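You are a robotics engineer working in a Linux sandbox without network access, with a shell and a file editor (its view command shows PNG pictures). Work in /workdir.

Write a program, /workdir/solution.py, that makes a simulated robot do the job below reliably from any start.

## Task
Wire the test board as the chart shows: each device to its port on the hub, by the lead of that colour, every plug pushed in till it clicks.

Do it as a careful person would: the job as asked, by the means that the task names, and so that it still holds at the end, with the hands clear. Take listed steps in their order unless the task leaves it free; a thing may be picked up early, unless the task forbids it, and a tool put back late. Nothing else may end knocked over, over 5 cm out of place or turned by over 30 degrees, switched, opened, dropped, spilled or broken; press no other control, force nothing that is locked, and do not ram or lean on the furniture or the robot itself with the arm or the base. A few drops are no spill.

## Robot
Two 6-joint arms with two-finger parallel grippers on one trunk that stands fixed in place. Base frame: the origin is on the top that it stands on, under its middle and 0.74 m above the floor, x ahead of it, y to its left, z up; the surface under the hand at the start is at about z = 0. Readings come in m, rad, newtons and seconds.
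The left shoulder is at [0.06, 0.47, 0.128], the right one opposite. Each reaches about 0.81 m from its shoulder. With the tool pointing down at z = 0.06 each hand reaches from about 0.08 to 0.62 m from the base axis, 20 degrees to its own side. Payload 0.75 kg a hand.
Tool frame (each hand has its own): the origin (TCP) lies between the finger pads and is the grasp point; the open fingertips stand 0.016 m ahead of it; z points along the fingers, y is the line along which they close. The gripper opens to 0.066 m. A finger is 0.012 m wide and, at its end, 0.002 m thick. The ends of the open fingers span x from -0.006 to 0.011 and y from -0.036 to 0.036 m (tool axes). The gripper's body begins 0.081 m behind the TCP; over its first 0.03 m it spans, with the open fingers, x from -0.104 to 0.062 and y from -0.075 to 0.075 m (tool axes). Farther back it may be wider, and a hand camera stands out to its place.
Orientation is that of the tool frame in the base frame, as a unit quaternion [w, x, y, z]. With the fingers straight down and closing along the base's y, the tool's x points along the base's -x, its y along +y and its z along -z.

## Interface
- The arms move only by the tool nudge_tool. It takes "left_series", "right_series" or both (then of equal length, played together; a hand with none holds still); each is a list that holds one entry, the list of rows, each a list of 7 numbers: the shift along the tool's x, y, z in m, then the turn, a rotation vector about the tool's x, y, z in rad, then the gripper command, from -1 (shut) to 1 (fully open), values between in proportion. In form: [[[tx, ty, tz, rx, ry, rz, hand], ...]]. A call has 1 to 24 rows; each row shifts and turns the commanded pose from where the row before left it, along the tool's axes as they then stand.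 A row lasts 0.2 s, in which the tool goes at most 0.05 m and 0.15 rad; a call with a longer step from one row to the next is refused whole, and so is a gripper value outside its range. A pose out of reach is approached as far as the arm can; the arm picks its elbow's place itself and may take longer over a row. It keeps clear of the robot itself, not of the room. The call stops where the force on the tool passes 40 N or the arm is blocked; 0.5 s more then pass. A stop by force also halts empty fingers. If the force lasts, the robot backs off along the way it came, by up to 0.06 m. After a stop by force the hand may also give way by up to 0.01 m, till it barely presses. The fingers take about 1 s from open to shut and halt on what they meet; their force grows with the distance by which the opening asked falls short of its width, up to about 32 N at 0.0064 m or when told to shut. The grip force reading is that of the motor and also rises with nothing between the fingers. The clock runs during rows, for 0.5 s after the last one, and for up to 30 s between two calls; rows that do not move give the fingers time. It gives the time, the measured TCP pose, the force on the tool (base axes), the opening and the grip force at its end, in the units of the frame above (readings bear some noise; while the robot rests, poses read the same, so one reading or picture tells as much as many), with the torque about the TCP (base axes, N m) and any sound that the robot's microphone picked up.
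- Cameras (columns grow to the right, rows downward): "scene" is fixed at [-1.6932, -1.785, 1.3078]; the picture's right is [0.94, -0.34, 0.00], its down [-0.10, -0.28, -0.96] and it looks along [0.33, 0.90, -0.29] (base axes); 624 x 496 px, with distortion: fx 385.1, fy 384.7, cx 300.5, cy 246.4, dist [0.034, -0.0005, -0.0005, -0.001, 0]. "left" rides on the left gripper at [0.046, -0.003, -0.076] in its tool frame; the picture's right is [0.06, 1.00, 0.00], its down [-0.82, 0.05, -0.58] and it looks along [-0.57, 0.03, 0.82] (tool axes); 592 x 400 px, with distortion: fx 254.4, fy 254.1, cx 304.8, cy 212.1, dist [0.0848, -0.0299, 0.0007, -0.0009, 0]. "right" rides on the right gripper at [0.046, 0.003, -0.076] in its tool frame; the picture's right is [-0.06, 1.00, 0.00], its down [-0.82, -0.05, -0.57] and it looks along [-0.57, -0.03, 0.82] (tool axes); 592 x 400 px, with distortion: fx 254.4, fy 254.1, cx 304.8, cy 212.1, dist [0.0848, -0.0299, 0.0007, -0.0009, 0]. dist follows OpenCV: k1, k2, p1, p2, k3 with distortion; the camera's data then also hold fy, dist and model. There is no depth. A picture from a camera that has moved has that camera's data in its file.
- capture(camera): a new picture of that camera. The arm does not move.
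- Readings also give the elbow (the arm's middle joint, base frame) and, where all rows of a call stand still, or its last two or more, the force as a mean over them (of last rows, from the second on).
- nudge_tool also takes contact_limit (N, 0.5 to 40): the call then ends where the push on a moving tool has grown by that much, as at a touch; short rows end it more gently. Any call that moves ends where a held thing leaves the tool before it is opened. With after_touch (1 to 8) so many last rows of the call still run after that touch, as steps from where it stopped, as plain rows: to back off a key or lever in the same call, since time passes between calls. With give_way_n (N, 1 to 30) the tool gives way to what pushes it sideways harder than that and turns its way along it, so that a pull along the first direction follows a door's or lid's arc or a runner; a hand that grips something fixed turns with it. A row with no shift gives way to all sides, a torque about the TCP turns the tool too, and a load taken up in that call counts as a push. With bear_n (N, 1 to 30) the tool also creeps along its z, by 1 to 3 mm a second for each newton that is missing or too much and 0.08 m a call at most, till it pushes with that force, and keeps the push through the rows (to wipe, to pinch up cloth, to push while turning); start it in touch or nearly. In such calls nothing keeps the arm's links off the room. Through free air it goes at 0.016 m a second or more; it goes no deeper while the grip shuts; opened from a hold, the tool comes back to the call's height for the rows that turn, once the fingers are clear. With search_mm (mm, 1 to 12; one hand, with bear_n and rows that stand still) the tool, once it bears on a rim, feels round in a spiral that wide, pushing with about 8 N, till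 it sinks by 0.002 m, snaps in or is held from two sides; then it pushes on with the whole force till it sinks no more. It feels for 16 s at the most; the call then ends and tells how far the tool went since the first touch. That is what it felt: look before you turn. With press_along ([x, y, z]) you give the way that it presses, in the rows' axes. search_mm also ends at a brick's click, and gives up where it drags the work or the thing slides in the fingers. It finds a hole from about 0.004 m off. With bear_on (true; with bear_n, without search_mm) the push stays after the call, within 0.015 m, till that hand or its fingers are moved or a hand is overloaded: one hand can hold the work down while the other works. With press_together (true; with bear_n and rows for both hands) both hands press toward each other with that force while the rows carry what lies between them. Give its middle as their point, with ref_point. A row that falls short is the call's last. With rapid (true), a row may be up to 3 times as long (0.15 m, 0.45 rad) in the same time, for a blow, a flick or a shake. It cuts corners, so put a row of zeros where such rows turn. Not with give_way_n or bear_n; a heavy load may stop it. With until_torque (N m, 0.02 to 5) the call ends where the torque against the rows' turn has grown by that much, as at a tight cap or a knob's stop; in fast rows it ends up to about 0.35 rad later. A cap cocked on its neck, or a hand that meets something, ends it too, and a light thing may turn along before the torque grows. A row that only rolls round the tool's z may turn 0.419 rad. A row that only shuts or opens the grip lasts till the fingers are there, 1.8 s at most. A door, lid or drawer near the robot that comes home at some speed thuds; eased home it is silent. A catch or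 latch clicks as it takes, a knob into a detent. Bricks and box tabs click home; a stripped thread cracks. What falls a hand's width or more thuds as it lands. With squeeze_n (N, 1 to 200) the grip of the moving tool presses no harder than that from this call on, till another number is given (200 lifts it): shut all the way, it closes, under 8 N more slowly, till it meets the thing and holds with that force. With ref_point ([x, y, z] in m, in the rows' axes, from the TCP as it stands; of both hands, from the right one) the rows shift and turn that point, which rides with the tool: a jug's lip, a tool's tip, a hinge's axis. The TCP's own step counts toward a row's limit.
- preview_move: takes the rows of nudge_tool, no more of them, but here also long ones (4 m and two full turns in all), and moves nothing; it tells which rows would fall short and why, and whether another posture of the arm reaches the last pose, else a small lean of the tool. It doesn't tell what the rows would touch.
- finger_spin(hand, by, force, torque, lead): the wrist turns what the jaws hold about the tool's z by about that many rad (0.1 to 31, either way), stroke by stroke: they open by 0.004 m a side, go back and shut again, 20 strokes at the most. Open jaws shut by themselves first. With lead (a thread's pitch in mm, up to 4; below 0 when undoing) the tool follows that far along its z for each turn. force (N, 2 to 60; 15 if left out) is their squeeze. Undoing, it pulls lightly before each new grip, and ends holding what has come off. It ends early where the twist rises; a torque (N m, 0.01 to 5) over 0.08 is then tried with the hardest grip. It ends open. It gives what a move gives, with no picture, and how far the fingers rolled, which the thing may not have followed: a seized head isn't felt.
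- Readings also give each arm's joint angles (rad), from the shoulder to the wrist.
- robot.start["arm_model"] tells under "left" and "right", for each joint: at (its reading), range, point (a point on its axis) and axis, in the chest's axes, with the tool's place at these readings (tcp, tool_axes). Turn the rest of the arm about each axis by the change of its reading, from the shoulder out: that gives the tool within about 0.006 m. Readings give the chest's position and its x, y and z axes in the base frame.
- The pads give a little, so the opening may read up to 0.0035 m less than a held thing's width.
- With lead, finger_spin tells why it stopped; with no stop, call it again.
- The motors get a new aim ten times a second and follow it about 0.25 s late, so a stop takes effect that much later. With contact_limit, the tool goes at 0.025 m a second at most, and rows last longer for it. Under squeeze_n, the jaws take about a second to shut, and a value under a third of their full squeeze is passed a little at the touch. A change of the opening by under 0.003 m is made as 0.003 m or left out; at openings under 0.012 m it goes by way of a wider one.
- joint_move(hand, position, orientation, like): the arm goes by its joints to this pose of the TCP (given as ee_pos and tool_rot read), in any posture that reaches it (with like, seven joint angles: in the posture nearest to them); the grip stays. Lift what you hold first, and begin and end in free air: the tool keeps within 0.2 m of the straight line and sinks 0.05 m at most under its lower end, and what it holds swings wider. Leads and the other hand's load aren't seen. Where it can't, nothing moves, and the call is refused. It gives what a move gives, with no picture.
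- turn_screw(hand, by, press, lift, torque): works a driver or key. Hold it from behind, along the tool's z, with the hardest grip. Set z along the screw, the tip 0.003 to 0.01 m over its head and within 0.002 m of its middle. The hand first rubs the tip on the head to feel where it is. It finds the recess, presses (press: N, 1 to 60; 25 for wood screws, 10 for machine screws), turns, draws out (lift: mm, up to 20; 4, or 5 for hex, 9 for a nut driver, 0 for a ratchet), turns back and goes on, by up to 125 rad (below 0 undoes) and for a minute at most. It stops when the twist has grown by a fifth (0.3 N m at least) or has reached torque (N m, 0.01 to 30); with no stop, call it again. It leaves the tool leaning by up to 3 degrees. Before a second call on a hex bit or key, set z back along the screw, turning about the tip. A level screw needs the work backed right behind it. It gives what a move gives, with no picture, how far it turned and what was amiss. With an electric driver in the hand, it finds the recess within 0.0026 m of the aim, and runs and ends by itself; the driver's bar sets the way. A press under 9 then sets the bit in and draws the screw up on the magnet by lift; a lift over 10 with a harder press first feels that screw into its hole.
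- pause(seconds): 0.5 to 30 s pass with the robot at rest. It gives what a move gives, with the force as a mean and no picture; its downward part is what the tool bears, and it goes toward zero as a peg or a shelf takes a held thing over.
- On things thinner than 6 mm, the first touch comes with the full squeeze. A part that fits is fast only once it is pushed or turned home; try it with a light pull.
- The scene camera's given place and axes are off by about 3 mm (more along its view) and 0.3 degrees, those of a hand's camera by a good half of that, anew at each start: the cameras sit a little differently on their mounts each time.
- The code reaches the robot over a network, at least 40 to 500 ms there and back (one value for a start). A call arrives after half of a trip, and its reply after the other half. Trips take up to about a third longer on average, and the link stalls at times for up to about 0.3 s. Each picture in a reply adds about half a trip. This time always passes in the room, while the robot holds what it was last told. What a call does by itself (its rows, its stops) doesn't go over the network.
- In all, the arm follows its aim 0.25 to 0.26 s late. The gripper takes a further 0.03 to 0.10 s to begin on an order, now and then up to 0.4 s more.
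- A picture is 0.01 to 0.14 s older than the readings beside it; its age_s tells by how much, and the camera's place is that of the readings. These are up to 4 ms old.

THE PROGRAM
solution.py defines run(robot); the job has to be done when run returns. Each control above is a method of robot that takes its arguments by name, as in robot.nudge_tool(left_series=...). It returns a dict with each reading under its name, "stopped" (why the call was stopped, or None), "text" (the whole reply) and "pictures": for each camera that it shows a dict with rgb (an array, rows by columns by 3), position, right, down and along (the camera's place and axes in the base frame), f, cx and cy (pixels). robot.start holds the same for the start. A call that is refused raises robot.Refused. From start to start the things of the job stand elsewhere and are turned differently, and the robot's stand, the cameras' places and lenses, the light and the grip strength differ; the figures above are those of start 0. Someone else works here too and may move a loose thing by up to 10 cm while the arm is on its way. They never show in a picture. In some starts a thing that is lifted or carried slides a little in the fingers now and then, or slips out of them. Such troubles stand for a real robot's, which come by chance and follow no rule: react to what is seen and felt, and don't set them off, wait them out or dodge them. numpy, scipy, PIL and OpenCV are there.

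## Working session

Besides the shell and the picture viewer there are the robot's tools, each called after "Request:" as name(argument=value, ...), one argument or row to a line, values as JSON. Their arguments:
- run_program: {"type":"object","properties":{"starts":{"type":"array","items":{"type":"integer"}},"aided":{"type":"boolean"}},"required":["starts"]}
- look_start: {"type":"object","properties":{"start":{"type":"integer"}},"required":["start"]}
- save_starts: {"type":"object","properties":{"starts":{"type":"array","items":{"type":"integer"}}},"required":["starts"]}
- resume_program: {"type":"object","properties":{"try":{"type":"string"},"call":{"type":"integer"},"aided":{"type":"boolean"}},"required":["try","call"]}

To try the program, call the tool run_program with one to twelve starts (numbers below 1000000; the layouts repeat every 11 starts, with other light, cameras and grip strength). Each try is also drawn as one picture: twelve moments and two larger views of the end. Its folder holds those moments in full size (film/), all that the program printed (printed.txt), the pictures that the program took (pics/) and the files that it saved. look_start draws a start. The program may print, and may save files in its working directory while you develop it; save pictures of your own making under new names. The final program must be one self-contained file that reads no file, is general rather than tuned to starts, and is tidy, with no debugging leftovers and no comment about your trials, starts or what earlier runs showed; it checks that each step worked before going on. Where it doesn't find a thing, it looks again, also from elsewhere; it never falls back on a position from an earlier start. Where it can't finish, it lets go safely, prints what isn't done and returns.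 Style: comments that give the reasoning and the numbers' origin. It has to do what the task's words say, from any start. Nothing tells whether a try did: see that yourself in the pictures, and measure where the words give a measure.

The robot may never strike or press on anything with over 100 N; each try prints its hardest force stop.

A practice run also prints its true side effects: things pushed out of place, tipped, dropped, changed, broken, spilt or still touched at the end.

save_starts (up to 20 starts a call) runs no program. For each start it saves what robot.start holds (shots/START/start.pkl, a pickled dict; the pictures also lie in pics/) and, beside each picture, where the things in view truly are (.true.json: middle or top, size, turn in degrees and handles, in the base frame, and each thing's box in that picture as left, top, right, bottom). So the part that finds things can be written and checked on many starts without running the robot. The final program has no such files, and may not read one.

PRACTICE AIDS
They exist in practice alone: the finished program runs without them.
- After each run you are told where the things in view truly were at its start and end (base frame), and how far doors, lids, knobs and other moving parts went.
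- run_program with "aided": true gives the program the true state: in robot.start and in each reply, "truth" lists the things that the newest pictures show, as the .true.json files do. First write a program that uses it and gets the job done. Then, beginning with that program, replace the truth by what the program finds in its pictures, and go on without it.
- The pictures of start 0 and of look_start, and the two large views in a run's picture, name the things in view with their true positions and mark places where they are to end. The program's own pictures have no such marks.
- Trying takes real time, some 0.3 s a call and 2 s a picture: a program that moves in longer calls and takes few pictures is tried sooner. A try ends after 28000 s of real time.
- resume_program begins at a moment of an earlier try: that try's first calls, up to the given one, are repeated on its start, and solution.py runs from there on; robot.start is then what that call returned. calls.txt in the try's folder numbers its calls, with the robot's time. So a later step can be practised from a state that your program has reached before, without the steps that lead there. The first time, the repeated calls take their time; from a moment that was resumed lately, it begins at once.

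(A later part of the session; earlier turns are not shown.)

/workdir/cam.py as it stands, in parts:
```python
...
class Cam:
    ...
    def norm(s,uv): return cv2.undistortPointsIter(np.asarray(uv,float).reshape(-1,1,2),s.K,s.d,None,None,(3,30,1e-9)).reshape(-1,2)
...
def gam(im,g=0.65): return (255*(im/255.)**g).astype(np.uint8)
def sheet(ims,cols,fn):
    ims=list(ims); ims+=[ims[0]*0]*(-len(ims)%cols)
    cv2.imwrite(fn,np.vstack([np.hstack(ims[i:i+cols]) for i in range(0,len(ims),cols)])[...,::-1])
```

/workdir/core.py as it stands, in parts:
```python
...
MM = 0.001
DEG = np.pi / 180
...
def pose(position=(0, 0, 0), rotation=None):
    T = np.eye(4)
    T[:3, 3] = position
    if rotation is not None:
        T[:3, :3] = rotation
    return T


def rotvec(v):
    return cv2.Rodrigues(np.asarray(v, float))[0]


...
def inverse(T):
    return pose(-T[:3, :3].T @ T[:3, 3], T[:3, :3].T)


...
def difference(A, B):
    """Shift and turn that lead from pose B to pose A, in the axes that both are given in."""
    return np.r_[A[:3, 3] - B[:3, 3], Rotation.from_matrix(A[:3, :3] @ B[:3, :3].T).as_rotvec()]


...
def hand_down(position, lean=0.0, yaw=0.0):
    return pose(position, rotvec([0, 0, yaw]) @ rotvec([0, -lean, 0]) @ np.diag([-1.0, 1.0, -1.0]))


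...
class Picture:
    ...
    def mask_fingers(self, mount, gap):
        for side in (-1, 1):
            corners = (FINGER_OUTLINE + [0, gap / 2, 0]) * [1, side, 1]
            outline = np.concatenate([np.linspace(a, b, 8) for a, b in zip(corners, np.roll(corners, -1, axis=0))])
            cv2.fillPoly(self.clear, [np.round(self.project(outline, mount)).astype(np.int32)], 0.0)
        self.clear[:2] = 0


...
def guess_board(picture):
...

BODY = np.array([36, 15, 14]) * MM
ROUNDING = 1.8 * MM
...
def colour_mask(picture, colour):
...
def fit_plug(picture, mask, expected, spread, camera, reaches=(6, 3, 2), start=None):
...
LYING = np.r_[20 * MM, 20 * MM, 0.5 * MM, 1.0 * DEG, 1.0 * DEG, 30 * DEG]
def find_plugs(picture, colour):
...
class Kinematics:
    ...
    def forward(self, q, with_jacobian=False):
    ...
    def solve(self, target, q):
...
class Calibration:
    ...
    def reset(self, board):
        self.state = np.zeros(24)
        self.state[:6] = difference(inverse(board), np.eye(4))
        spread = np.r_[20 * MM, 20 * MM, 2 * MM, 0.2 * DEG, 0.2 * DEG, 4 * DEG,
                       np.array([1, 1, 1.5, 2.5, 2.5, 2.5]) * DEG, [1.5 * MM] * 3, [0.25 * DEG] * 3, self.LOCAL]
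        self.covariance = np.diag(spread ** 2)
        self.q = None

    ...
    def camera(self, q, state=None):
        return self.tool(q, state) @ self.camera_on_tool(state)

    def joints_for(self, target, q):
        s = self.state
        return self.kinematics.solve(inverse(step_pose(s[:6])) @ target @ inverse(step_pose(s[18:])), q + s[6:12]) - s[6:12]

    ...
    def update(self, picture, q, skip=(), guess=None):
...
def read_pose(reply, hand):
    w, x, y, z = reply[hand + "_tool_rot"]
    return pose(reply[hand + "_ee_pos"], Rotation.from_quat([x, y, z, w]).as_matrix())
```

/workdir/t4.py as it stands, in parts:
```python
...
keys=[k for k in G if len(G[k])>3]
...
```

```bash
cd /workdir && cat dev.py solution.py t4.py t2.py; ls runs
```

```text
import numpy as np, pickle, time, os
from scipy.spatial.transform import Rotation as Rot
np.set_printoptions(precision=4, suppress=True, linewidth=170)
def qR(q): return Rot.from_quat([q[1],q[2],q[3],q[0]]).as_matrix()
def down(pitch=0,yaw=0,roll=0):
    return Rot.from_euler('ZXY',[yaw,roll,-pitch],degrees=True).as_matrix()@np.diag([-1.,1,-1])
class D:
    def __init__(s,robot):
        s.r=robot; st=robot.start; s.last=st; s.log=[]; s.mv=[]
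        s.cmd={h:[np.array(st[h+'_ee_pos']),qR(st[h+'_tool_rot'])] for h in ('left','right')}
        s.g={'left':1,'right':1}
    def rows(s,h,p,R,g,n):
        p0,R0=s.cmd[h]; p=np.array(p,float); rv=Rot.from_matrix(R0.T@R).as_rotvec()
        rows=[]
        for i in range(n):
            Ri=R0@Rot.from_rotvec(rv*i/n).as_matrix()
            rows.append([*map(float,Ri.T@(p-p0)/n),*map(float,rv/n),g])
        s.cmd[h]=[p,R]
        return rows
    def go(s,tg,hold=1,quiet=False,step=0.03,**kw):
        n=1
        for h,(p,R) in tg.items():
            p0,R0=s.cmd[h]
            n=int(max(n,np.ceil(np.linalg.norm(p-p0)/step),np.ceil(Rot.from_matrix(R0.T@R).magnitude()/0.1)))
        a={h+'_series':[s.rows(h,p,R,s.g[h],n)+[[0,0,0,0,0,0,s.g[h]]]*hold] for h,(p,R) in tg.items()}
        r=s.r.nudge_tool(**a,**kw); s.last=r
        s.mv.append(({h:[x.copy() for x in v] for h,v in s.cmd.items()},{k:v for k,v in r.items() if k not in('pictures','truth')}))
        if not quiet:
          for h,(p,R) in tg.items():
            print(h,'t',r['time'],'cmd',np.array(p),'err',1000*(np.array(r[h+'_ee_pos'])-p),'rot',np.round(np.degrees(Rot.from_matrix(qR(r[h+'_tool_rot'])@R.T).as_rotvec()),2),r[h+'_ft_force'],r['stopped'])
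        return r
    def cap(s,h):
        r=s.r.capture(camera=h); e=dict(hand=h,pic=r['pictures'][h],last={k:v for k,v in s.last.items() if k not in ('pictures',)},truth=r.get('truth'),cmd=[x.copy() for x in s.cmd[h]] if h in s.cmd else None)
        s.log.append(e); return e
    def save(s):
        pickle.dump(dict(log=s.log,mv=s.mv,start=s.r.start),open('log.pkl','wb'))
import sys; sys.path.insert(0,'/workdir')
from dev import *
def run(robot):
    d=D(robot); A=np.array
    for x,y,z,pi,yaw in ((.2,.16,.2,42,0),(.22,.2,.13,45,10),(.22,.14,.12,45,-10),(.24,.26,.15,15,0),(.24,.13,.15,5,0),(.2,.25,.2,-12,0),(.28,.2,.2,0,0)):
        d.go({'left':(A([x,y,z]),down(pi,yaw)),'right':(A([x,-y,z]),down(pi,-yaw))},quiet=True)
        d.cap('left');d.cap('right')
        if d.last['stopped']: print(d.last['stopped'])
    d.save()
import pickle,warnings,time; warnings.simplefilter('ignore')
import core
from core import *
from cam import sheet,gam
from scipy.optimize import least_squares
np.set_printoptions(precision=2, suppress=True, linewidth=170)
D=pickle.load(open('runs/005_start0/log.pkl','rb'));L=D['log'];st=D['start']
ims=[];obs=[]
for h in ('left','right'):
    K=Kinematics(st['arm_model'][h],pose(st['chest position']))
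    mount=inverse(read_pose(st,h))@Picture(st['pictures'][h]).reading
    cal=Calibration(K,mount); first=True
    I=[i for i,e in enumerate(L) if e['hand']==h]
    for i in [I[19]]+I:
        e=L[i];p=Picture(e['pic']); p.mask_fingers(mount,e['last'][h+'_finger_gap'])
        q=K.solve(p.reading@inverse(mount),np.array(e['last'][h+'_joint angles'])[K.JOINTS]);G=None
        if first: s,B,G=guess_board(p); cal.reset(B); first=False
        u=cal.update(p,q,guess=G)
        im=gam(e['pic']['rgb']); t=time.time()
        for c in list(HUES)+['white']:
            m=colour_mask(p,c)
            for T,sh,ov in find_plugs(p,c):
                if T[0,3]>-.02: continue
                f,_=outline_edges(p,m,T,p.pose,2)
                for x in f: cv2.circle(im,tuple(np.int32(x[1].round())),1,(255,0,255),-1)
                if sh>.6: obs.append((c,i,T,sh,ov,p,f))
        ims.append(im[:250])
print(time.time()-t)
G={}
for o in obs: G.setdefault((o[0],round(o[2][1,3]/.031)),[]).append(o)
for k,v in sorted(G.items()):
    a=np.array([np.r_[o[2][:3,3]*1000,np.degrees(np.arctan2(o[2][1,0],o[2][0,0])),o[3],o[4]] for o in v]); print(k,len(v),np.median(a,0),a.std(0))
sheet([ims[i] for i in (1,7,11,14,37,42,47,49)],2,'v/a.png')
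# dims
keys=[k for k in G if len(G[k])>3]
def res(v):
    r=[]
    for n,k in enumerate(keys):
        T0=G[k][0][2]; T=pose([T0[0,3]+v[6+3*n],T0[1,3]+v[7+3*n],.007+v[4]],rotvec([0,0,np.arctan2(T0[1,0],T0[0,0])+v[8+3*n]]))
        for o in G[k]:
            if np.linalg.norm(o[5].pose[:3,3]-T[:3,3])>.2 or o[2][0,0]*T0[0,0]<0: continue
            P,U,N=(np.array(c) for c in zip(*o[6])); core_=BODY/2-ROUNDING; c=np.clip(P,-core_,core_); nn=(P-c)/ROUNDING
            P2=c*(core_+v[:3]/2-v[3])/core_+nn*(ROUNDING+v[3])
            r.append(((o[5].project(apply(T,P2))-U)*N).sum(1))
    return np.concatenate(r)
r=least_squares(res,np.zeros(6+3*len(keys)),loss='cauchy',f_scale=.5,x_scale=.001); print(r.x[:5]*1000,np.median(np.abs(r.fun)))
import pickle,time,sys,warnings; warnings.simplefilter('ignore')
from core import *
from cam import sheet,gam
np.set_printoptions(precision=1, suppress=True, linewidth=170)
ims=[];OUT={}
for s in range(11,22):
  D=pickle.load(open(f'runs/006_start{s}/log.pkl','rb'));L=D['log'];st=D['start']
  for h in ('left','right'):
    K=Kinematics(st['arm_model'][h],pose(st['chest position']))
    mount=inverse(read_pose(st,h))@Picture(st['pictures'][h]).reading
    cal=Calibration(K,mount); first=True; line=''; rec=[]
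    I=[i for i,e in enumerate(L) if e['hand']==h]
    for i in [I[k] for k in (2,1,0,3,4,5,6)]:
        e=L[i]
        p=Picture(e['pic']); p.mask_fingers(mount,e['last'][h+'_finger_gap'])
        q=K.solve(p.reading@inverse(mount),np.array(e['last'][h+'_joint angles'])[K.JOINTS])
        if first:
            sc,B,G=guess_board(p); line+=' [%.0f]'%sc; cal.reset(B)
        cal.debug=([],[],0,0)
        pr=cal.camera(q); u=cal.update(p,q,guess=G if first else None); S,E,r,w=cal.debug
        d=difference(p.pose,pr); line+=' %d/%d/%d:%.1f'%(len(u),len(S),len(E),1000*np.linalg.norm(d[:3]))
        rec.append((i,q,p.pose))
        if len(u)>=6: first=False
    print(s,h[0],line,cal.state[:3]*1000,cal.state[5:12]/DEG); OUT[s,h]=(cal,rec)
pickle.dump(OUT,open('cal.pkl','wb'))
002_start1
003_start0
004_start0
005_start0
006_start11
006_start12
006_start13
006_start14
006_start15
006_start16
006_start17
006_start18
006_start19
006_start20
006_start21
```

View /workdir/start0/pics/000_left.png

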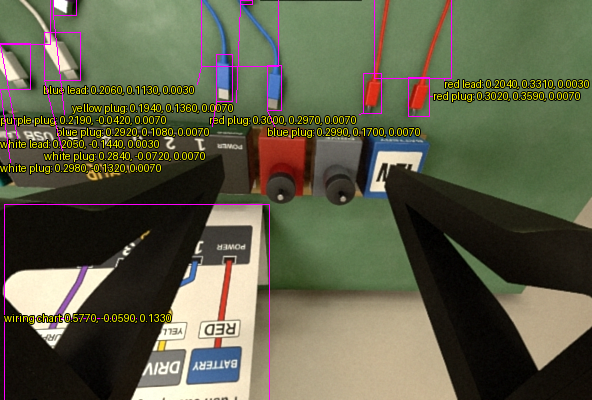

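```bash
cd /workdir && cat cam.py; sed -i 's/BODY = np.array(\[36, 15, 14\])/BODY = np.array([35, 15, 14])/' core.py; python t4.py; python - <<'E'
import pickle,numpy as np
st=pickle.load(open('shots/0/start.pkl','rb'))
print(st.keys())
import json
print(json.dumps(st['arm_model']['left']))
E
```

```text
import numpy as np, cv2, pickle
from scipy.spatial.transform import Rotation as Rot
np.set_printoptions(precision=4, suppress=True, linewidth=170)
def qR(q): return Rot.from_quat([q[1],q[2],q[3],q[0]]).as_matrix()
def ortho(M):
    u,_,v=np.linalg.svd(M); return u@v
class Cam:
    def __init__(s,pic):
        s.rgb=pic['rgb']; s.p=np.array(pic['position'],float)
        s.R=ortho(np.array([pic['right'],pic['down'],pic['along']]).T)
        s.K=np.array([[pic['f'],0,pic['cx']],[0,pic['fy'],pic['cy']],[0,0,1.]]); s.d=np.array(pic['dist'],float)
    def pc(s,c):
        x=c[...,0]/c[...,2]; y=c[...,1]/c[...,2]; r2=np.minimum(x*x+y*y,2.6); k1,k2,p1,p2,k3=s.d
        k=1+r2*(k1+r2*(k2+r2*k3))
        xd=x*k+2*p1*x*y+p2*(r2+2*x*x); yd=y*k+p1*(r2+2*y*y)+2*p2*x*y
        return np.stack([s.K[0,0]*xd+s.K[0,2],s.K[1,1]*yd+s.K[1,2]],-1)
    def proj(s,P): return s.pc((np.asarray(P)-s.p)@s.R)
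    def norm(s,uv): return cv2.undistortPointsIter(np.asarray(uv,float).reshape(-1,1,2),s.K,s.d,None,None,(3,30,1e-9)).reshape(-1,2)
    def ray(s,uv):
        n=s.norm(uv); return np.c_[n,np.ones(len(n))]@s.R.T
    def sample(s,P,img=None):
        uv=s.proj(P).astype(np.float32)
        return cv2.remap(s.rgb if img is None else img,uv[...,0],uv[...,1],cv2.INTER_CUBIC)
def gam(im,g=0.65): return (255*(im/255.)**g).astype(np.uint8)
def sheet(ims,cols,fn):
    ims=list(ims); ims+=[ims[0]*0]*(-len(ims)%cols)
    cv2.imwrite(fn,np.vstack([np.hstack(ims[i:i+cols]) for i in range(0,len(ims),cols)])[...,::-1])
0.19861555099487305
('blue', 3) 4 [-57.88 108.37   6.88  -6.28   0.76   0.74] [3.16 0.32 0.06 0.89 0.05 0.06]
('blue', 4) 7 [-57.9  108.8    6.82  -7.32   0.75   0.73] [0.11 0.45 0.1  1.18 0.03 0.03]
('blue', 5) 3 [-49.83 169.52   6.72  -1.54   0.72   0.73] [ 3.34  0.45  0.11 84.1   0.03  0.05]
('blue', 6) 1 [-50.66 170.81   6.84  -6.67   0.77   0.7 ] [0. 0. 0. 0. 0. 0.]
('orange', -12) 1 [-107.97 -385.47    6.72  -28.95    0.68    0.78] [0. 0. 0. 0. 0. 0.]
('orange', -11) 3 [ -86.53 -327.97    6.88  -24.26    0.74    0.73] [0.17 0.39 0.02 1.91 0.06 0.04]
('purple', -3) 1 [-158.11  -95.15    6.88  -26.97    0.69    0.63] [0. 0. 0. 0. 0. 0.]
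('purple', -1) 5 [-130.56  -39.76    6.85  -26.36    0.73    0.67] [0.36 0.17 0.04 1.22 0.03 0.05]
('red', 10) 9 [-48.23 297.17   6.81  -1.41   0.75   0.74] [0.25 0.36 0.09 2.08 0.04 0.03]
('red', 12) 7 [-46.59 359.26   6.76  -1.47   0.75   0.72] [ 2.42  0.27  0.15 62.83  0.06  0.04]
('white', -4) 9 [ -50.41 -132.89    6.94   12.64    0.75    0.76] [2.12 0.52 0.05 1.15 0.05 0.04]
('white', -2) 7 [-63.81 -72.31   6.84  11.74   0.74   0.72] [2.35 0.44 0.11 1.85 0.03 0.02]
('yellow', 4) 3 [-155.86  134.86    6.79   11.78    0.74    0.75] [0.08 0.72 0.13 1.69 0.01 0.02]
dict_keys(['stopped', 'text', 'time', 'left_ee_pos', 'left_tool_rot', 'left_ft_force', 'left_ft_torque', 'left_finger_gap', 'left_grasp_force', 'left_joint angles', 'left_elbow', 'right_ee_pos', 'right_tool_rot', 'right_ft_force', 'right_ft_torque', 'right_finger_gap', 'right_grasp_force', 'right_joint angles', 'right_elbow', 'chest position', 'chest axes', 'pictures', 'arm_model'])
{"at": [0.86499, 0.07522, 0.0, 1.25803, 0.00087, 1.82928, 0.86097], "range": [[-3.05433, 3.05433], [-1.81514, 1.22173], [0.0, 0.0], [0.03491, 3.10669], [-3.05433, 3.05433], [-1.8326, 2.19911], [-3.05433, 3.05433]], "point": [[0.06, 0.47, -0.048], [0.06, 0.47, 0.0], [0.06, 0.47, 0.0], [0.1131, 0.4077, 0.2947], [0.2392, 0.2597, 0.3418], [0.3022, 0.1857, 0.3653], [0.3008, 0.1873, 0.2606]], "axis": [[0.0, 0.0, -1.0], [0.7611, 0.6486, 0.0], [0.0, 0.0, 0.0], [0.7611, 0.6486, 0.0], [-0.6304, 0.7397, -0.2354], [0.7613, 0.6484, -0.0008], [0.0142, -0.0154, 0.9998]], "slides": [false, false, false, false, false, false, false], "tcp": [0.2995, 0.1888, 0.1656], "tool_axes": [[-0.9999, 0.0034, 0.0134], [0.0036, 0.9999, 0.0153], [-0.0134, 0.0154, -0.9998]]}Traceback (most recent call last):
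  File "/workdir/t4.py", line 46, in <module>
    r=least_squares(res,np.zeros(6+3*len(keys)),loss='cauchy',f_scale=.5,x_scale=.001); print(r.x[:5]*1000,np.median(np.abs(r.fun)))
    return func(*args, **kwargs)
    result = trf(vector_fun.fun, vector_fun.jac, x0, f0, J0, lb, ub, ftol, xtol,
                 gtol, max_nfev, x_scale, loss_function, tr_solver,
                 tr_options.copy(), verbose, callback=callback_wrapped)
    return trf_no_bounds(
        fun, jac, x0, f0, J0, ftol, xtol, gtol, max_nfev, x_scale,
        loss_function, tr_solver, tr_options, verbose, callback=callback)
    cost_new = loss_function(f_new, cost_only=True)
    loss(z, rho, cost_only=cost_only)
    ~~~~^^^^^^^^^^^^^^^^^^^^^^^^^^^^^
    rho[0] = np.log1p(z)
    ~~~^^^
ValueError: could not broadcast input array from shape (284,) into shape (320,)
```

```bash
cd /workdir && cat > act.py <<'E'
from core import *
import pickle
np.set_printoptions(precision=2, suppress=True, linewidth=190)
LOG = []


def show(v):
    return np.r_[v[:3] / MM, v[3:6] / DEG].round(1)


class Arm:
    def __init__(self, robot, hand, first=None):
        self.robot, self.hand = robot, hand
        start = first or robot.start
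        self.side = 1 if hand == "left" else -1
        self.kinematics = Kinematics(start["arm_model"][hand], pose(start["chest position"]))
        self.mount = inverse(read_pose(start, hand)) @ Picture(start["pictures"][hand]).reading
        self.calibration = Calibration(self.kinematics, self.mount)
        self.grip = 1.0
        self.read(robot.start)
        self.command = self.reading

    def read(self, reply):
        self.reply = reply
        self.reading = read_pose(reply, self.hand)
        self.q = self.kinematics.solve(self.reading, np.array(reply[self.hand + "_joint angles"])[Kinematics.JOINTS])
        self.gap = reply[self.hand + "_finger_gap"]
        self.force = np.array(reply[self.hand + "_ft_force"])

    @property
    def tool(self):
        return self.calibration.tool(self.q)

    def rows_to(self, goal, speed=1.0):
        change = difference(goal, self.command)
        count = int(np.ceil(max(np.linalg.norm(change[:3]) / 0.03, np.linalg.norm(change[3:]) / 0.09) / speed + 1e-9))
        count += 2 * (count > 1)
        shares = (1 - np.cos(np.pi * np.arange(1, count + 1) / count)) / 2
        begin, rows = self.command, []
        for share in shares:
            step = pose(begin[:3, 3] + share * change[:3], rotvec(share * change[3:]) @ begin[:3, :3])
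            rows.append([*difference(inverse(self.command) @ step, np.eye(4)).tolist(), self.grip])
            self.command = step
        return rows

    def still(self, count):
        return [[0.0] * 6 + [self.grip]] * count

    def send(self, rows, **options):
        for i in range(0, len(rows), 24):
            self.read(self.robot.nudge_tool(**{self.hand + "_series": [rows[i:i + 24]]}, **options))
            LOG.append(dict(kind="move", hand=self.hand, command=self.command, reply={k: v for k, v in self.reply.items() if k != "pictures"}, options=options))
            if self.reply["stopped"]:
                print("stopped", self.reply["stopped"])
                return False
        return True

    def reading_for(self, target):
        return self.kinematics.forward(self.calibration.joints_for(target, self.q))

    def go(self, *targets, speed=1.0):
        return self.send([row for target in targets for row in self.rows_to(self.reading_for(target), speed)] + self.still(1))

    def settle(self, target, tolerance=0.7 * MM, tries=5):
        for _ in range(tries):
            error = difference(self.reading_for(target), self.reading)
            print("   settle", show(error))
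            if np.linalg.norm(error[:3]) < tolerance:
                break
            goal = pose(self.command[:3, 3] + error[:3], rotvec(error[3:]) @ self.command[:3, :3])
            self.send(self.rows_to(goal, 0.1) + self.still(1))

    def open_to(self, gap):
        self.grip = float(np.clip(gap / 0.033 - 1, -1, 1))
        return self.send(self.still(2))

    def look(self, skip=(), search=False, tag=""):
        reply = self.robot.capture(camera=self.hand)
        picture = Picture(reply["pictures"][self.hand])
        picture.mask_fingers(self.mount, self.gap)
        self.reading = picture.reading @ inverse(self.mount)
        self.q = self.kinematics.solve(self.reading, self.q)
        guess = None
        if search:
            _, board, guess = guess_board(picture)
            self.calibration.reset(board)
        before = self.calibration.camera(self.q)
        picture.sockets = self.calibration.update(picture, self.q, skip, guess)
        print("   look", tag, len(picture.sockets), show(difference(picture.pose, before)))
        LOG.append(dict(kind="look", hand=self.hand, tag=tag, pic=reply["pictures"][self.hand], q=self.q, gap=self.gap, pose=picture.pose,
                        tool=self.tool, state=self.calibration.state.copy(), cov=self.calibration.covariance.copy(), truth=reply.get("truth"), command=self.command))
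        return picture

    def find_board(self):
        self.send(self.rows_to(hand_down([0.2, 0.16 * self.side, 0.2], 35 * DEG)) + self.still(1))
        self.look(search=True)
        for k in range(3):
            self.go(hand_down([-0.11, 0.14 * self.side, 0.125], 42 * DEG))
            if len(self.look(search=True).sockets) >= 6:
                break
        for x, y, z, lean, yaw in ((-0.08, 0.24, 0.09, 25, -15), (-0.09, 0.08, 0.07, 20, 15)):
            self.go(hand_down([x, y * self.side, z], lean * DEG, yaw * self.side * DEG))
            self.look()


def save(robot):
    pickle.dump(dict(log=LOG, start=robot.start), open("log.pkl", "wb"))
E
cat > solution.py <<'E'
import sys; sys.path.insert(0,'/workdir')
from act import *
def run(robot):
    try: main(robot)
    finally: save(robot)
def main(robot):
    a=Arm(robot,'left'); b=Arm(robot,'right')
    b.send(b.rows_to(hand_down([.2,-.3,.25])))
    a.find_board()
    a.go(hand_down([-.06,.3,.10],10*DEG))
    p=a.look()
    P=sorted(find_plugs(p,'red'),key=lambda t:-t[0][1,3]); print([(show(difference(t[0],np.eye(4))),t[1]) for t in P])
    plug=P[0][0]; L=20*DEG
    def grasp(plug,up=0):
        yaw=np.arctan2(plug[1,0],plug[0,0])
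        T=hand_down([plug[0,3],plug[1,3],.007+up],L,yaw)
        return T@pose([-.000,0,-.0105])@pose([.002*np.cos(L),0,-.002*np.sin(L)])
    a.open_to(.032)
    a.go(grasp(plug,.025)); a.settle(grasp(plug,.025))
    p=a.look(tag='pre')
    plug,sh=fit_plug(p,colour_mask(p,'red'),plug,LYING,p.pose); print(show(difference(plug,np.eye(4))),sh)
    a.settle(grasp(plug,.006),tries=1); a.settle(grasp(plug,0))
    p=a.look(tag='low')
    print(a.force)
    a.open_to(0); print(a.reply['text'])
    p=a.look(tag='shut')
    held=inverse(a.tool)@pose([plug[0,3],plug[1,3],.007],plug[:3,:3]); print('held',show(difference(held,np.eye(4))))
    held[1,3]=0
    a.go(pose([0,0,.033])@a.tool,speed=.5)
    p=a.look(tag='up')
    front=lambda d: pose([-.0175-.011-d,.330,.040])@inverse(held)
    a.go(front(.02),speed=.5); a.settle(front(.02)); p=a.look(tag='front',skip=['battery'])
    a.settle(front(.004)); p=a.look(tag='near',skip=['battery'])
    print(a.reply['text'])
    for k in range(8):
        a.send(a.rows_to(a.command@inverse(a.tool)@pose([.004,0,0])@a.tool,.1)+a.still(1))
        print(show(difference(a.tool@held,pose([-.0175,.33,.04]))),a.force,a.reply['text'][-80:].replace('\n',' '))
        if k%2: a.look(tag='push',skip=['battery'])
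    a.open_to(.028); a.look(tag='open',skip=['battery'])
    a.go(pose([-.02,0,.05])@a.tool,speed=.5); a.look(tag='away',skip=['battery'])
E
```

```text
(no output)
```

Request:
run_program(
  starts=[0],
  aided=true,
)

```text
start 0: the program ran to its end; ended at 78 s after 55 calls; force stops 0; side effects: none; picture: runs/007_start0/film.png
truly, at the start (base frame, m): red lead middle [0.204, 0.331, 0.003]; red plug middle [0.302, 0.359, 0.007], turned -91.0 degrees; red plug middle [0.3, 0.297, 0.007], turned -91.0 degrees; yellow plug middle [0.194, 0.136, 0.007], turned -77.0 degrees; blue lead middle [0.206, 0.113, 0.003]; blue plug middle [0.299, 0.17, 0.007], turned -97.0 degrees; blue plug middle [0.292, 0.108, 0.007], turned -97.0 degrees; purple lead middle [0.117, -0.026, 0.003]; purple plug middle [0.219, -0.042, 0.007], turned -116.0 degrees; white lead middle [0.205, -0.144, 0.003]; white plug middle [0.284, -0.072, 0.007], turned -77.0 degrees; white plug middle [0.298, -0.132, 0.007], turned -77.0 degrees; orange plug middle [0.262, -0.329, 0.007], turned -111.0 degrees; orange plug middle [0.24, -0.387, 0.007], turned -111.0 degrees; wiring chart middle [0.577, -0.059, 0.133], turned -88.0 degrees
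truly, at the end (base frame, m): red lead middle [0.219, 0.32, 0.011]; red plug middle [0.326, 0.33, 0.038], turned -90.0 degrees; red plug middle [0.3, 0.296, 0.007], turned -84.0 degrees; blue lead middle [0.206, 0.113, 0.003]; blue plug middle [0.299, 0.17, 0.007], turned -97.0 degrees; purple lead middle [0.117, -0.026, 0.003]; purple plug middle [0.219, -0.042, 0.007], turned -116.0 degrees; purple plug middle [0.192, -0.098, 0.007], turned -116.0 degrees; white lead middle [0.205, -0.144, 0.003]; white plug middle [0.284, -0.072, 0.007], turned -77.0 degrees; white plug middle [0.298, -0.132, 0.007], turned -77.0 degrees; orange lead middle [0.16, -0.324, 0.003]; orange plug middle [0.262, -0.329, 0.007], turned -111.0 degrees; orange plug middle [0.24, -0.387, 0.007], turned -111.0 degrees
8  0.2  0.2  0. ]
   settle [ 0.1 -0.5  0.1 -0.3 -0.3 -0.3]
   look front 0 [ 0.1 -0.   0.  -0.  -0.   0. ]
   settle [16.4 -0.1  0.2 -0.2 -0.4 -0.2]
   settle [ 1.5  1.2 -0.6  0.2 -0.1 -0.1]
   settle [ 0.2  0.6  0.9 -0.1 -0.2  0.3]
   settle [-0.8 -0.   0.2 -0.1 -0.   0.3]
   settle [-1.   0.1 -0.  -0.   0.1  0.1]
   look near 0 [ 0.1 -0.   0.   0.  -0.   0. ]
time: 59.6
left_ee_pos: [0.3058, 0.3197, 0.0538]
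left_tool_rot: [0.191, 0.009, 0.982, -0.013]
left_ft_force: [1.7, -1.0, -0.6]
left_ft_torque: [-0.03, 0.03, -0.05]
left_finger_gap: 0.014
left_grasp_force: 31.7
left_joint angles: [0.7, -0.209, 0.0, 2.487, -0.405, 0.585, 0.988]
left_elbow: [0.0568, 0.473, 0.434]
right_ee_pos: [0.1976, -0.2999, 0.2504]
right_tool_rot: [0.003, 0.001, 1.0, 0.004]
right_ft_force: [0.6, 0.5, -0.2]
right_ft_torque: [0.01, -0.01, -0.06]
right_finger_gap: 0.0659
right_grasp_force: 0.1
right_joint angles: [0.888, -0.468, 0.0, 1.946, 0.002, 1.653, 0.888]
right_elbow: [0.008, -0.534, 0.4229]
left joints allow a turn about the tool's z of: [4.014, -1.92]
chest position: [-0.0002, -0.0001, 0.128]
chest axes: [[1.0, 0.0, 0.0], [0.0, 1.0, 0.0], [0.0, 0.0, 1.0]]
[-12.1   0.9   0.8  -0.2  -0.2   0.2] [-5.1  2.4 -0.5]  -0.0001, 0.128] chest axes: [[1.0, 0.0, 0.0], [0.0, 1.0, 0.0], [0.0, 0.0, 1.0]]
[-8.5  0.5  0.3 -0.2 -0.   0.5] [-5.2  3.5 -1.7]  -0.0001, 0.128] chest axes: [[1.0, 0.0, 0.0], [0.0, 1.0, 0.0], [0.0, 0.0, 1.0]]
   look push 0 [-0.2  0.  -0.1  0.   0.  -0. ]
[-7.   0.8 -0.3 -0.   0.3  0.5] [-12.    6.1   3.2] 8] chest axes: [[1.0, 0.0, 0.0001], [0.0, 1.0, 0.0001], [-0.0001, -0.0001, 1.0]]
[-5.9  0.7 -1.4  0.1  0.9  0.2] [-16.6   6.9   4.5] 8] chest axes: [[1.0, 0.0, 0.0001], [0.0, 1.0, 0.0001], [-0.0001, -0.0001, 1.0]]
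   look push 0 [ 0.1 -0.   0.  -0.  -0.   0. ]
[-3.5  0.6 -1.5  0.1  0.9  0.1] [-16.2   5.7   4.3] 8] chest axes: [[1.0, 0.0, 0.0001], [0.0, 1.0, 0.0001], [-0.0001, -0.0001, 1.0]]
[-2.9  0.8 -2.5  0.3  1.6  0.3] [-21.6   7.3   6.8] 8] chest axes: [[1.0, 0.0, 0.0001], [0.0, 1.0, 0.0001], [-0.0001, -0.0001, 1.0]]
   look push 0 [-0.1  0.  -0.1 -0.   0.   0. ]
[-2.3  0.7 -3.5  0.4  2.   0.4] [-23.6   8.3   7.7] 8] chest axes: [[1.0, 0.0, 0.0001], [0.0, 1.0, 0.0001], [-0.0001, -0.0001, 1.0]]
[-1.8  0.7 -5.2  0.7  2.6  0.3] [-27.5   8.4   7. ] 8] chest axes: [[1.0, 0.0, 0.0001], [0.0, 1.0, 0.0001], [-0.0001, -0.0001, 1.0]]
   look push 0 [-0.1  0.  -0.1  0.   0.  -0. ]
   look open 1 [ 0.  -0.3  0.3 -0.   0.  -0. ]
   look away 2 [ 0.   0.3  0.1 -0.   0.  -0. ]
```

```bash
cd /workdir && head -50 runs/007_start0/printed.txt | cut -c1-200; cat > vw.py <<'E'
import pickle,sys
from cam import *
def load(run): return pickle.load(open(f'runs/{run}/log.pkl','rb'))
def looks(D): return [e for e in D['log'] if e['kind']=='look']
if __name__=='__main__':
    D=load(sys.argv[1]); L=looks(D)
    idx=eval(sys.argv[2]); ims=[]
    crop=eval(sys.argv[3]) if len(sys.argv)>3 else (0,0,592,400,1,2)
    x0,y0,x1,y1,z,cols=crop
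    for i in idx:
        im=gam(L[i]['pic']['rgb'])[y0:y1,x0:x1][::-1,::-1]
        im=cv2.resize(im,None,fx=z,fy=z,interpolation=cv2.INTER_CUBIC)
        cv2.putText(im,f"{i} {L[i]['tag']}",(4,14),0,.5,(255,255,255),1)
        ims.append(im)
    sheet(ims,cols,'v/a.png')
E
python vw.py 007_start0 "range(5,17)" "(200,40,400,260,2,4)"
```

```text
   look  10 [ 26.7 -52.8  -0.4   2.1   0.5   6.9]
   look  10 [37.9  9.  -0.4  1.8 -0.2  1.3]
   look  3 [ 1.  -1.   0.1  0.1  0.4 -0.1]
   look  4 [-0.  -1.1  1.9 -0.   0.1 -0.1]
   look  3 [ 0.7  0.1  0.8 -0.1  0.1  0. ]
[(array([-46.7, 359. ,   7. ,  -0.1,  -0.2,  -1.1]), np.float64(0.7551020408163265)), (array([-48.3, 297.1,   6.9,   0. ,  -0.1,  -1.5]), np.float64(0.64))]
   settle [-1.6  1.8 -1.3  0.3 -0.2  0.6]
   settle [-0.5 -1.2  0.5  0.   0.1 -0.6]
   settle [ 0.8  0.6  0.3 -0.1  0.3 -0.3]
   settle [ 2.   1.3  1.1  0.1 -0.2  0.3]
   settle [ 1.7 -1.3  1.4 -0.  -0.5  0.4]
   look pre 0 [-0.1 -0.1 -0.2  0.   0.   0. ]
[-46.2 359.4   6.6  -0.2  -0.1  -2.2] 0.6938775510204082
   settle [ -0.5  -1.  -18.6  -0.1   0.2  -1.6]
   settle [ -4.7   2.9 -12.    0.4   1.1   0.1]
   settle [-0.9  1.  -1.5  0.1  0.6 -0.1]
   settle [-1.2  0.7 -1.4  0.3 -0.1  0.8]
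   settle [-1.   1.2 -1.2  0.1  0.5 -0.6]
   settle [-1.1  1.  -1.3  0.1  0.2  0.1]
   look low 1 [-0.  -0.1  0.2 -0.   0.   0. ]
[-3.5 -3.1 23.9]
time: 47.6
left_ee_pos: [0.291, 0.3529, 0.0206]
left_tool_rot: [0.191, 0.028, 0.981, -0.019]
left_ft_force: [-4.2, 2.9, 23.9]
left_mean force: [-4.62, 1.73, 24.36]
left_ft_torque: [0.33, 0.3, 0.09]
left_finger_gap: 0.014
left_grasp_force: 31.7
left_joint angles: [0.602, -0.213, 0.0, 2.646, -0.459, 0.398, 0.941]
left_elbow: [0.0559, 0.473, 0.4338]
right_ee_pos: [0.1977, -0.2998, 0.2504]
right_tool_rot: [0.003, 0.001, 1.0, 0.004]
right_ft_force: [0.5, 1.2, 0.0]
right_mean force: [0.43, 0.71, 0.27]
right_ft_torque: [0.01, -0.01, -0.02]
right_finger_gap: 0.0659
right_grasp_force: 0.1
right_joint angles: [0.888, -0.466, 0.0, 1.946, 0.002, 1.653, 0.888]
right_elbow: [0.0079, -0.5331, 0.423]
left joints allow a turn about the tool's z of: [3.142, -2.094]
chest position: [-0.0002, -0.0001, 0.128]
chest axes: [[1.0, 0.0, 0.0002], [0.0, 1.0, 0.0003], [-0.0002, -0.0003, 1.0]]
   look shut 0 [ 0.  0. -0.  0.  0.  0.]
held [  -0.3   -3.1   12.     0.3 -159.9   -0.4]
   look up 0 [-0.1  0.  -0.1  0.   0.  -0. ]
   settle [ 2.2 -1.1  0.8  0.2  0.2  0. ]
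   settle [ 0.1 -0.5  0.1 -0.3 -0.3 -0.3]
   look front 0 [ 0.1 -0.   0.  -0.  -0.   0. ]
   settle [16.4 -0.1  0.2 -0.2 -0.4 -0.2]
```

View /workdir/v/a.png

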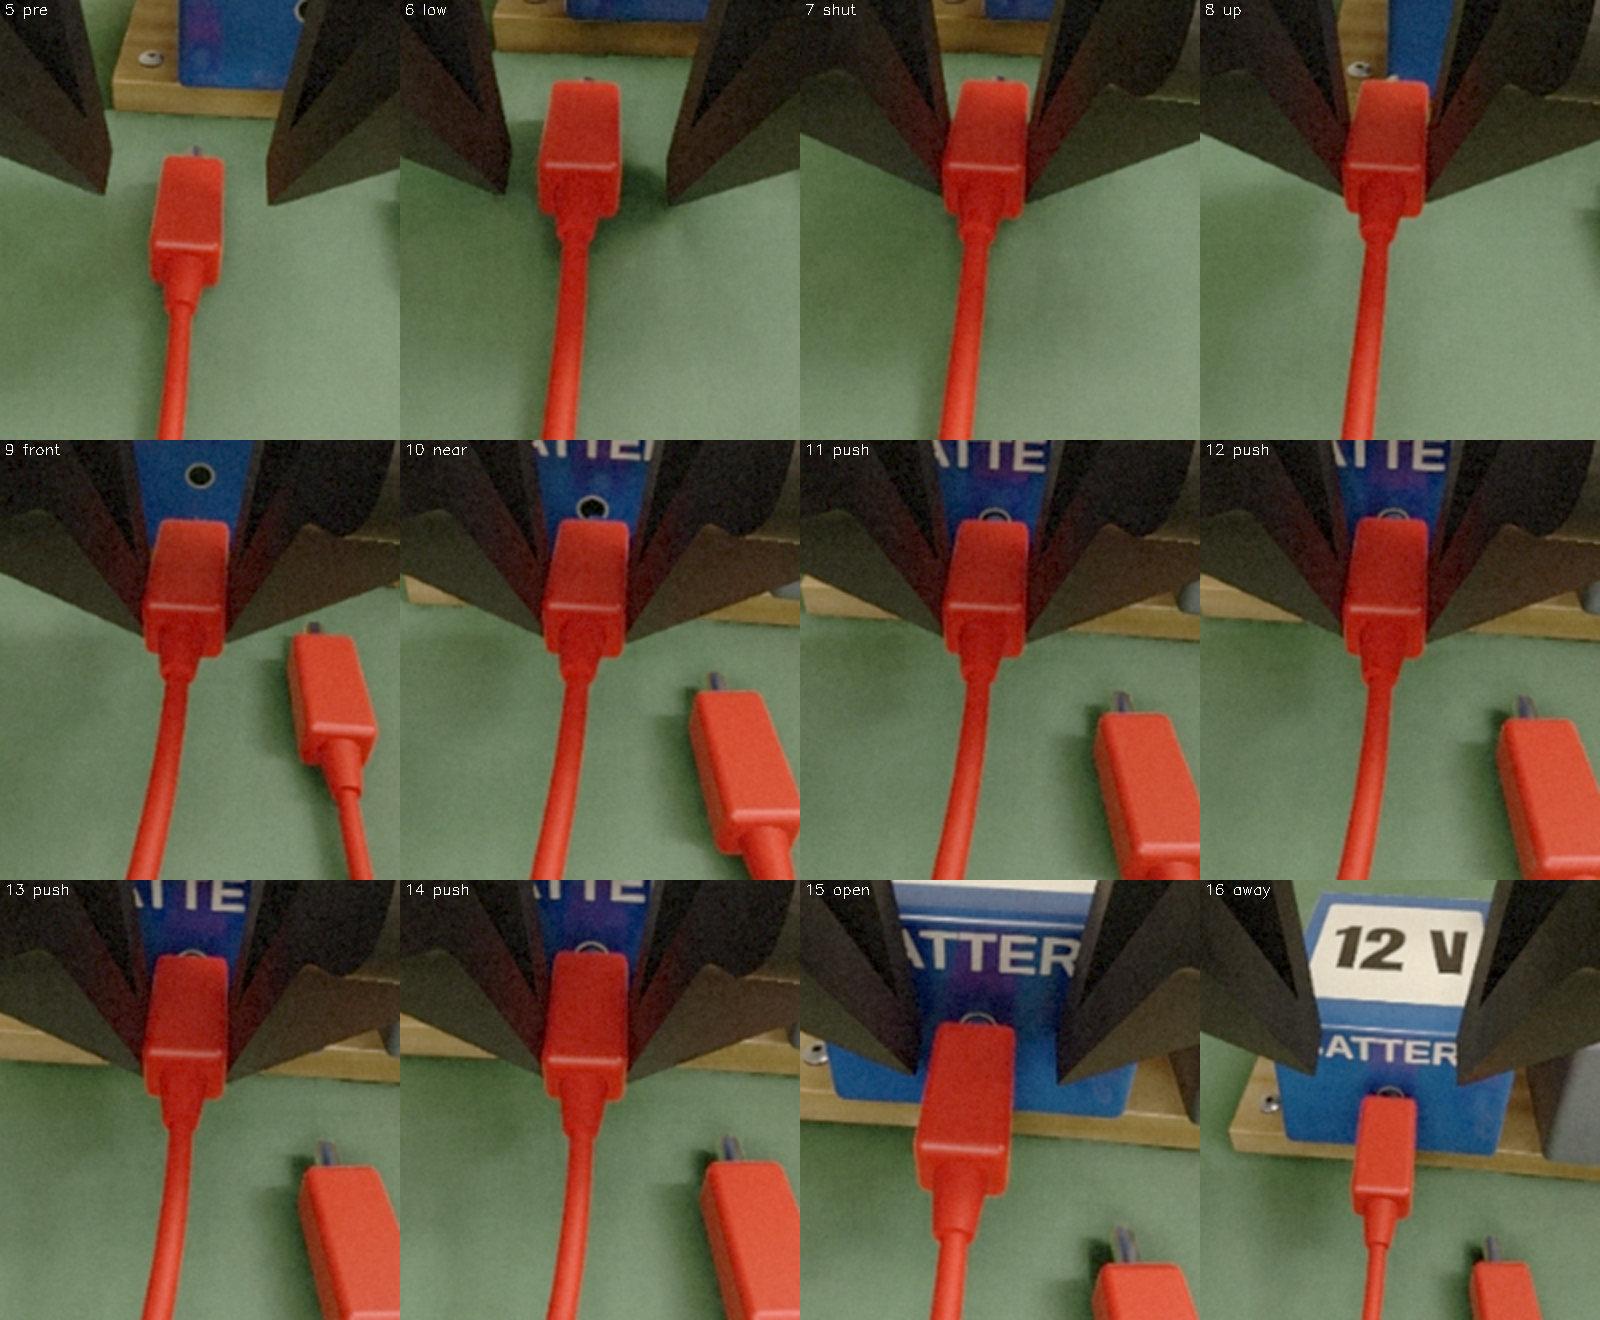

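```bash
cd /workdir && cat > s1.py <<'E'
from vw import *
from core import *
np.set_printoptions(precision=2, suppress=True, linewidth=190)
D=load('007_start0'); st=D['start']; h='left'
K=Kinematics(st['arm_model'][h],pose(st['chest position']))
M=[e for e in D['log'] if e['kind']=='move' and e['hand']==h]
keys=set()
for e in M: keys|=set(e['reply'].keys())
print(keys)
A=[];B=[]
for e in M:
    r=e['reply']; q0=np.array(r[h+'_joint angles'])[K.JOINTS]
    q=K.solve(read_pose(r,h),q0); qc=K.solve(e['command'],q)
    T,J=K.forward(q,True)
    tau=J.T@np.r_[r[h+'_ft_force'],r[h+'_ft_torque']]
    A.append((qc-q)*1000);B.append(tau)
    print((qc-q)*1000,tau,((q-q0)*1000).round(1), r.get('sound'))
A=np.array(A);B=np.array(B)
for j in range(6):
    p=np.polyfit(A[:,j],B[:,j],1); print(j,p[0]*1000,-p[1]/p[0],np.std(np.polyval(p,A[:,j])-B[:,j]))
E
python s1.py | cut -c1-170
```

```text
{'text', 'right_mean force', 'right_finger_gap', 'right_tool_rot', 'left_ft_force', 'right_elbow', 'right_ft_force', 'left_joint angles', 'left_ft_torque', 'stopped', 'le
[-2.2   0.51 -0.79  7.04  1.08 -8.64] [ 0.55 -0.21 -1.49 -0.24 -0.76 -0.07] [-0.8  0.2 -0.1 -0.1 -0.7 -0.4] None
[-4.34  6.62  1.15  0.45 -1.76  0.89] [ 0.21 -1.14 -1.11 -0.31  0.03 -0.02] [-1.3 -0.7  1.1  1.1 -3.1 -0.3] None
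[ -7.5   -2.41   8.22   8.24  -8.3  -15.94] [ 0.91 -0.12 -2.18 -0.   -1.24  0.02] [-0.7 -0.6  0.7  0.6  0.1 -2.5] None
[ 3.27  3.86 -6.72  5.98 -3.77  0.66] [-0.57  0.4   2.59  0.08  1.58 -0.11] [-1.1 -0.4  1.   0.1 -2.2 -0.8] None
[ -4.21 -12.99   5.96   1.16  11.81 -10.32] [ 0.55 -0.03 -2.04  0.18 -1.34  0.07] [-0.3  1.5 -0.4  0.9  0.  -1.1] None
[-2.97 -8.15  1.68 -0.82 12.91 -8.05] [ 0.51 -0.36 -2.22  0.08 -1.17  0.03] [-1.5 -1.3  0.8  0.9 -1.1 -3.4] None
[  5.88  -1.99   8.63 -22.56  -0.23  33.58] [ 0.65 -0.42 -2.25  0.02 -1.13 -0.01] [-1.7 -1.  -0.   2.1 -0.  -4.1] None
[  8.63  -3.19   7.3  -15.72   1.48  19.19] [-0.14 -0.33 -1.68 -0.23 -0.63 -0.02] [-0.4  1.4 -3.1 -1.3  3.3  0.9] None
[ -3.08  -3.21   4.47   5.33   0.49 -14.72] [-0.36 -0.12 -1.5  -0.29 -0.72 -0.  ] [-0.   0.  -1.5 -3.6  1.6  4.4] None
[-10.19  -3.27   0.71   1.94   3.05 -14.88] [ 0.46  0.41  0.25  0.24 -0.22  0.05] [-0.7  0.1 -0.6 -0.2  0.3  0.6] None
[ -3.38  -2.07  -3.47 -16.28   3.47  13.16] [ 0.27  0.74  0.68  0.18 -0.06  0.04] [-2.6 -1.1 -0.3  2.7 -0.7 -6.6] None
[  1.14  -2.27  -4.76 -12.12   5.09   6.73] [0.13 0.35 1.09 0.19 0.45 0.04] [-2.3  0.4 -3.1  3.4  1.2 -4.2] None
[-3.77  5.73  8.27 -3.76  0.72  0.05] [ 0.05 -0.51 -1.28 -0.08 -0.48  0.01] [-1.1 -2.6  1.   4.9 -1.2 -7.2] None
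[-10.07  11.29   6.88  16.55   2.49 -25.64] [ 0.33 -2.36 -2.   -0.06 -0.03  0.01] [-0.1 -0.  -0.1 -4.6 -0.6  2.9] None
[  0.11  15.36  10.31 -16.56   6.16  25.96] [ 0.22 -3.12 -0.9  -0.19  0.72 -0.11] [-2.5  0.6  0.3  6.1 -1.7 -9.7] None
[ -8.81  16.64  11.96   9.42   4.16 -14.79] [ 0.29 -4.49 -2.3   0.    0.34  0.07] [-1.7 -0.6  0.   0.1 -1.2 -2.1] None
[-9.03 18.55 15.84  4.12  2.59 -7.51] [ 0.52 -3.81 -3.26 -0.29 -0.21 -0.09] [-0.9  0.8 -2.1  1.2  0.6 -1.3] None
[-8.55 23.22 15.29  4.02  8.1  -3.07] [ 0.97 -5.46 -5.23 -0.25 -0.67 -0.05] [-1.9  1.  -0.7  3.   0.1 -3.4] None
[ 6.37 27.11 11.95  1.69  4.5   4.29] [-0.27 -5.16 -3.71 -0.4   0.19 -0.03] [-0.9  1.2  0.6  0.3 -0.3 -0.7] None
[ -0.69  -2.65 -12.71  -3.4    8.14  -5.43] [-0.21  1.    1.34  0.11  0.29  0.07] [-0.9  0.7 -0.2  0.8  1.4 -1.1] None
[ -2.33   8.24 -12.29   4.63   7.82  -7.97] [-0.61  0.52  2.1   0.01  0.99 -0.03] [ 1.1 -0.8  1.  -2.8 -0.3  4.2] None
[-2.39  5.01 -8.11  1.86 -1.44 -8.73] [-0.18  0.46  1.51 -0.03  0.64 -0.12] [-1.1  0.7 -1.5  2.4  2.9 -2.8] None
[ -8.05   8.47  -9.64  -0.35  -2.11 -13.35] [0.17 0.75 2.58 0.39 1.13 0.04] [-1.3 -0.7 -0.4  0.8  0.1 -2.3] None
[-8.51  4.84 -9.12 -3.6  -0.29 -6.33] [-0.05  0.33  2.01  0.4   0.92  0.15] [-0.6  1.1 -2.2  0.2  1.2 -1.9] None
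[-5.17  2.51 -7.38 -6.9   1.42  4.83] [ 0.2   0.84  1.69  0.11  0.53 -0.11] [-1.5 -0.2 -1.4  0.3  1.2 -3.1] None
[-3.22  0.21 -5.45 -5.95  3.04  7.29] [ 0.14  0.26  0.3   0.02  0.06 -0.06] [-0.1 -0.2  0.4 -4.   1.4  2.5] None
[-1.88 -2.19 -3.01 -4.58  3.75  6.98] [ 0.04  0.03 -0.56 -0.07 -0.33 -0.03] [ 0.5 -0.2 -0.1 -2.4  0.3  3.3] None
[ -4.14   8.29 -11.76  -2.28   3.78  -0.9 ] [0.1  0.57 2.24 0.33 0.98 0.05] [-1.3 -0.8  0.3 -1.9 -0.6 -1.2] None
[ -4.82   5.9  -11.51  -3.42   3.59  -4.98] [-0.2   0.94  2.85  0.35  1.2   0.1 ] [-0.2 -0.4 -0.5  1.  -1.1 -1.1] None
[ -7.94   7.56 -14.14  -6.31  -3.04  -4.96] [ 0.16 -0.08  3.96  0.52  2.03  0.07] [-0.5  0.9  0.3  1.8  1.2 -0.9] None
[-10.94   8.14 -17.74 -14.09  -6.98   2.32] [ 0.56 -0.03  5.28  0.85  2.73  0.12] [-0.5  0.2  0.   0.5  0.1 -1.8] None
[-14.51  11.46 -22.65 -11.84  -6.34  -1.19] [ 0.78 -0.    5.01  0.9   2.57  0.13] [ 0.3  1.6 -1.1 -0.6 -1.2  0. ] None
[-17.84  11.5  -24.73 -21.83 -16.21   2.28] [ 1.24 -0.4   6.27  1.12  3.27  0.07] [-1.   0.3  0.8  0.5  0.2 -2.9] None
[-23.86  14.1  -30.89 -22.78 -20.1   -4.9 ] [ 1.23 -0.47  6.9   1.22  3.66  0.11] [-2.3  0.3 -1.4  3.8  0.1 -4.1] None
[-29.79  11.75 -34.61 -24.8  -26.82  -7.01] [1.75 0.07 8.42 1.66 4.23 0.16] [-0.4  0.2 -0.2  0.1  1.2  0.8] None
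[ -7.25  10.02 -12.15 -12.12  -1.47   0.43] [ 0.51  0.09  2.3   0.39  1.04 -0.02] [-1.9 -0.  -0.7  3.4 -2.2 -5.7] None
[-2.81 -5.48 -4.7  -0.06 -4.65 -9.78] [-0.08  1.46  1.46  0.16  0.1   0.05] [-0.4  1.1 -1.3 -0.4  0.8 -2.1] None
0 -50.31721415502643 0.16336704360663104 0.33170213904210993
1 -139.66885994293713 1.5748662261071766 1.1894946142269216
2 -241.30411075363997 -1.0100001151441371 0.7842309790010683
3 -28.115352241508884 2.503981564814187 0.35340946609341045
4 -128.03860359088577 4.2645574551742325 0.90094953306773
5 -1.6819825958103525 7.179085385816743 0.07114843090581956
```

```bash
cd /workdir && cat > solution.py <<'E'
import sys; sys.path.insert(0,'/workdir')
from act import *
def run(robot):
    try: main(robot)
    finally: save(robot)
def main(robot):
    a=Arm(robot,'left'); K=a.kinematics
    a.send(a.rows_to(hand_down([.25,.2,.1],20*DEG))+a.still(1))
    q0=K.solve(a.command,a.q)
    def to(dq,n=1,hold=1):
        g=K.forward(q0+dq); rows=[]
        b=a.command; ch=difference(g,b)
        for i in range(1,n+1):
            s=pose(b[:3,3]+ch[:3]*i/n,rotvec(ch[3:]*i/n)@b[:3,:3]); rows.append([*difference(inverse(a.command)@s,np.eye(4)).tolist(),a.grip]); a.command=s
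        a.send(rows+a.still(hold))
        print(np.round(dq*1000,1),np.round(1000*(np.array(a.reply['left_joint angles'])[K.JOINTS]-q0),0),np.round(1000*(a.q-q0),1),a.force)
    s=np.array([1,1,1,1,1,1.])
    for v in list(range(0,31,3))+list(range(27,-16,-3))+list(range(-12,13,3)): to(s*v/1000)
    print('pause'); a.read(robot.pause(seconds=5)); print(np.round(1000*(a.q-q0),1))
    for n in (1,3,10):
      for v in (60,0,-60,0): to(s*v/1000,n)
E
```

```text
(no output)
```

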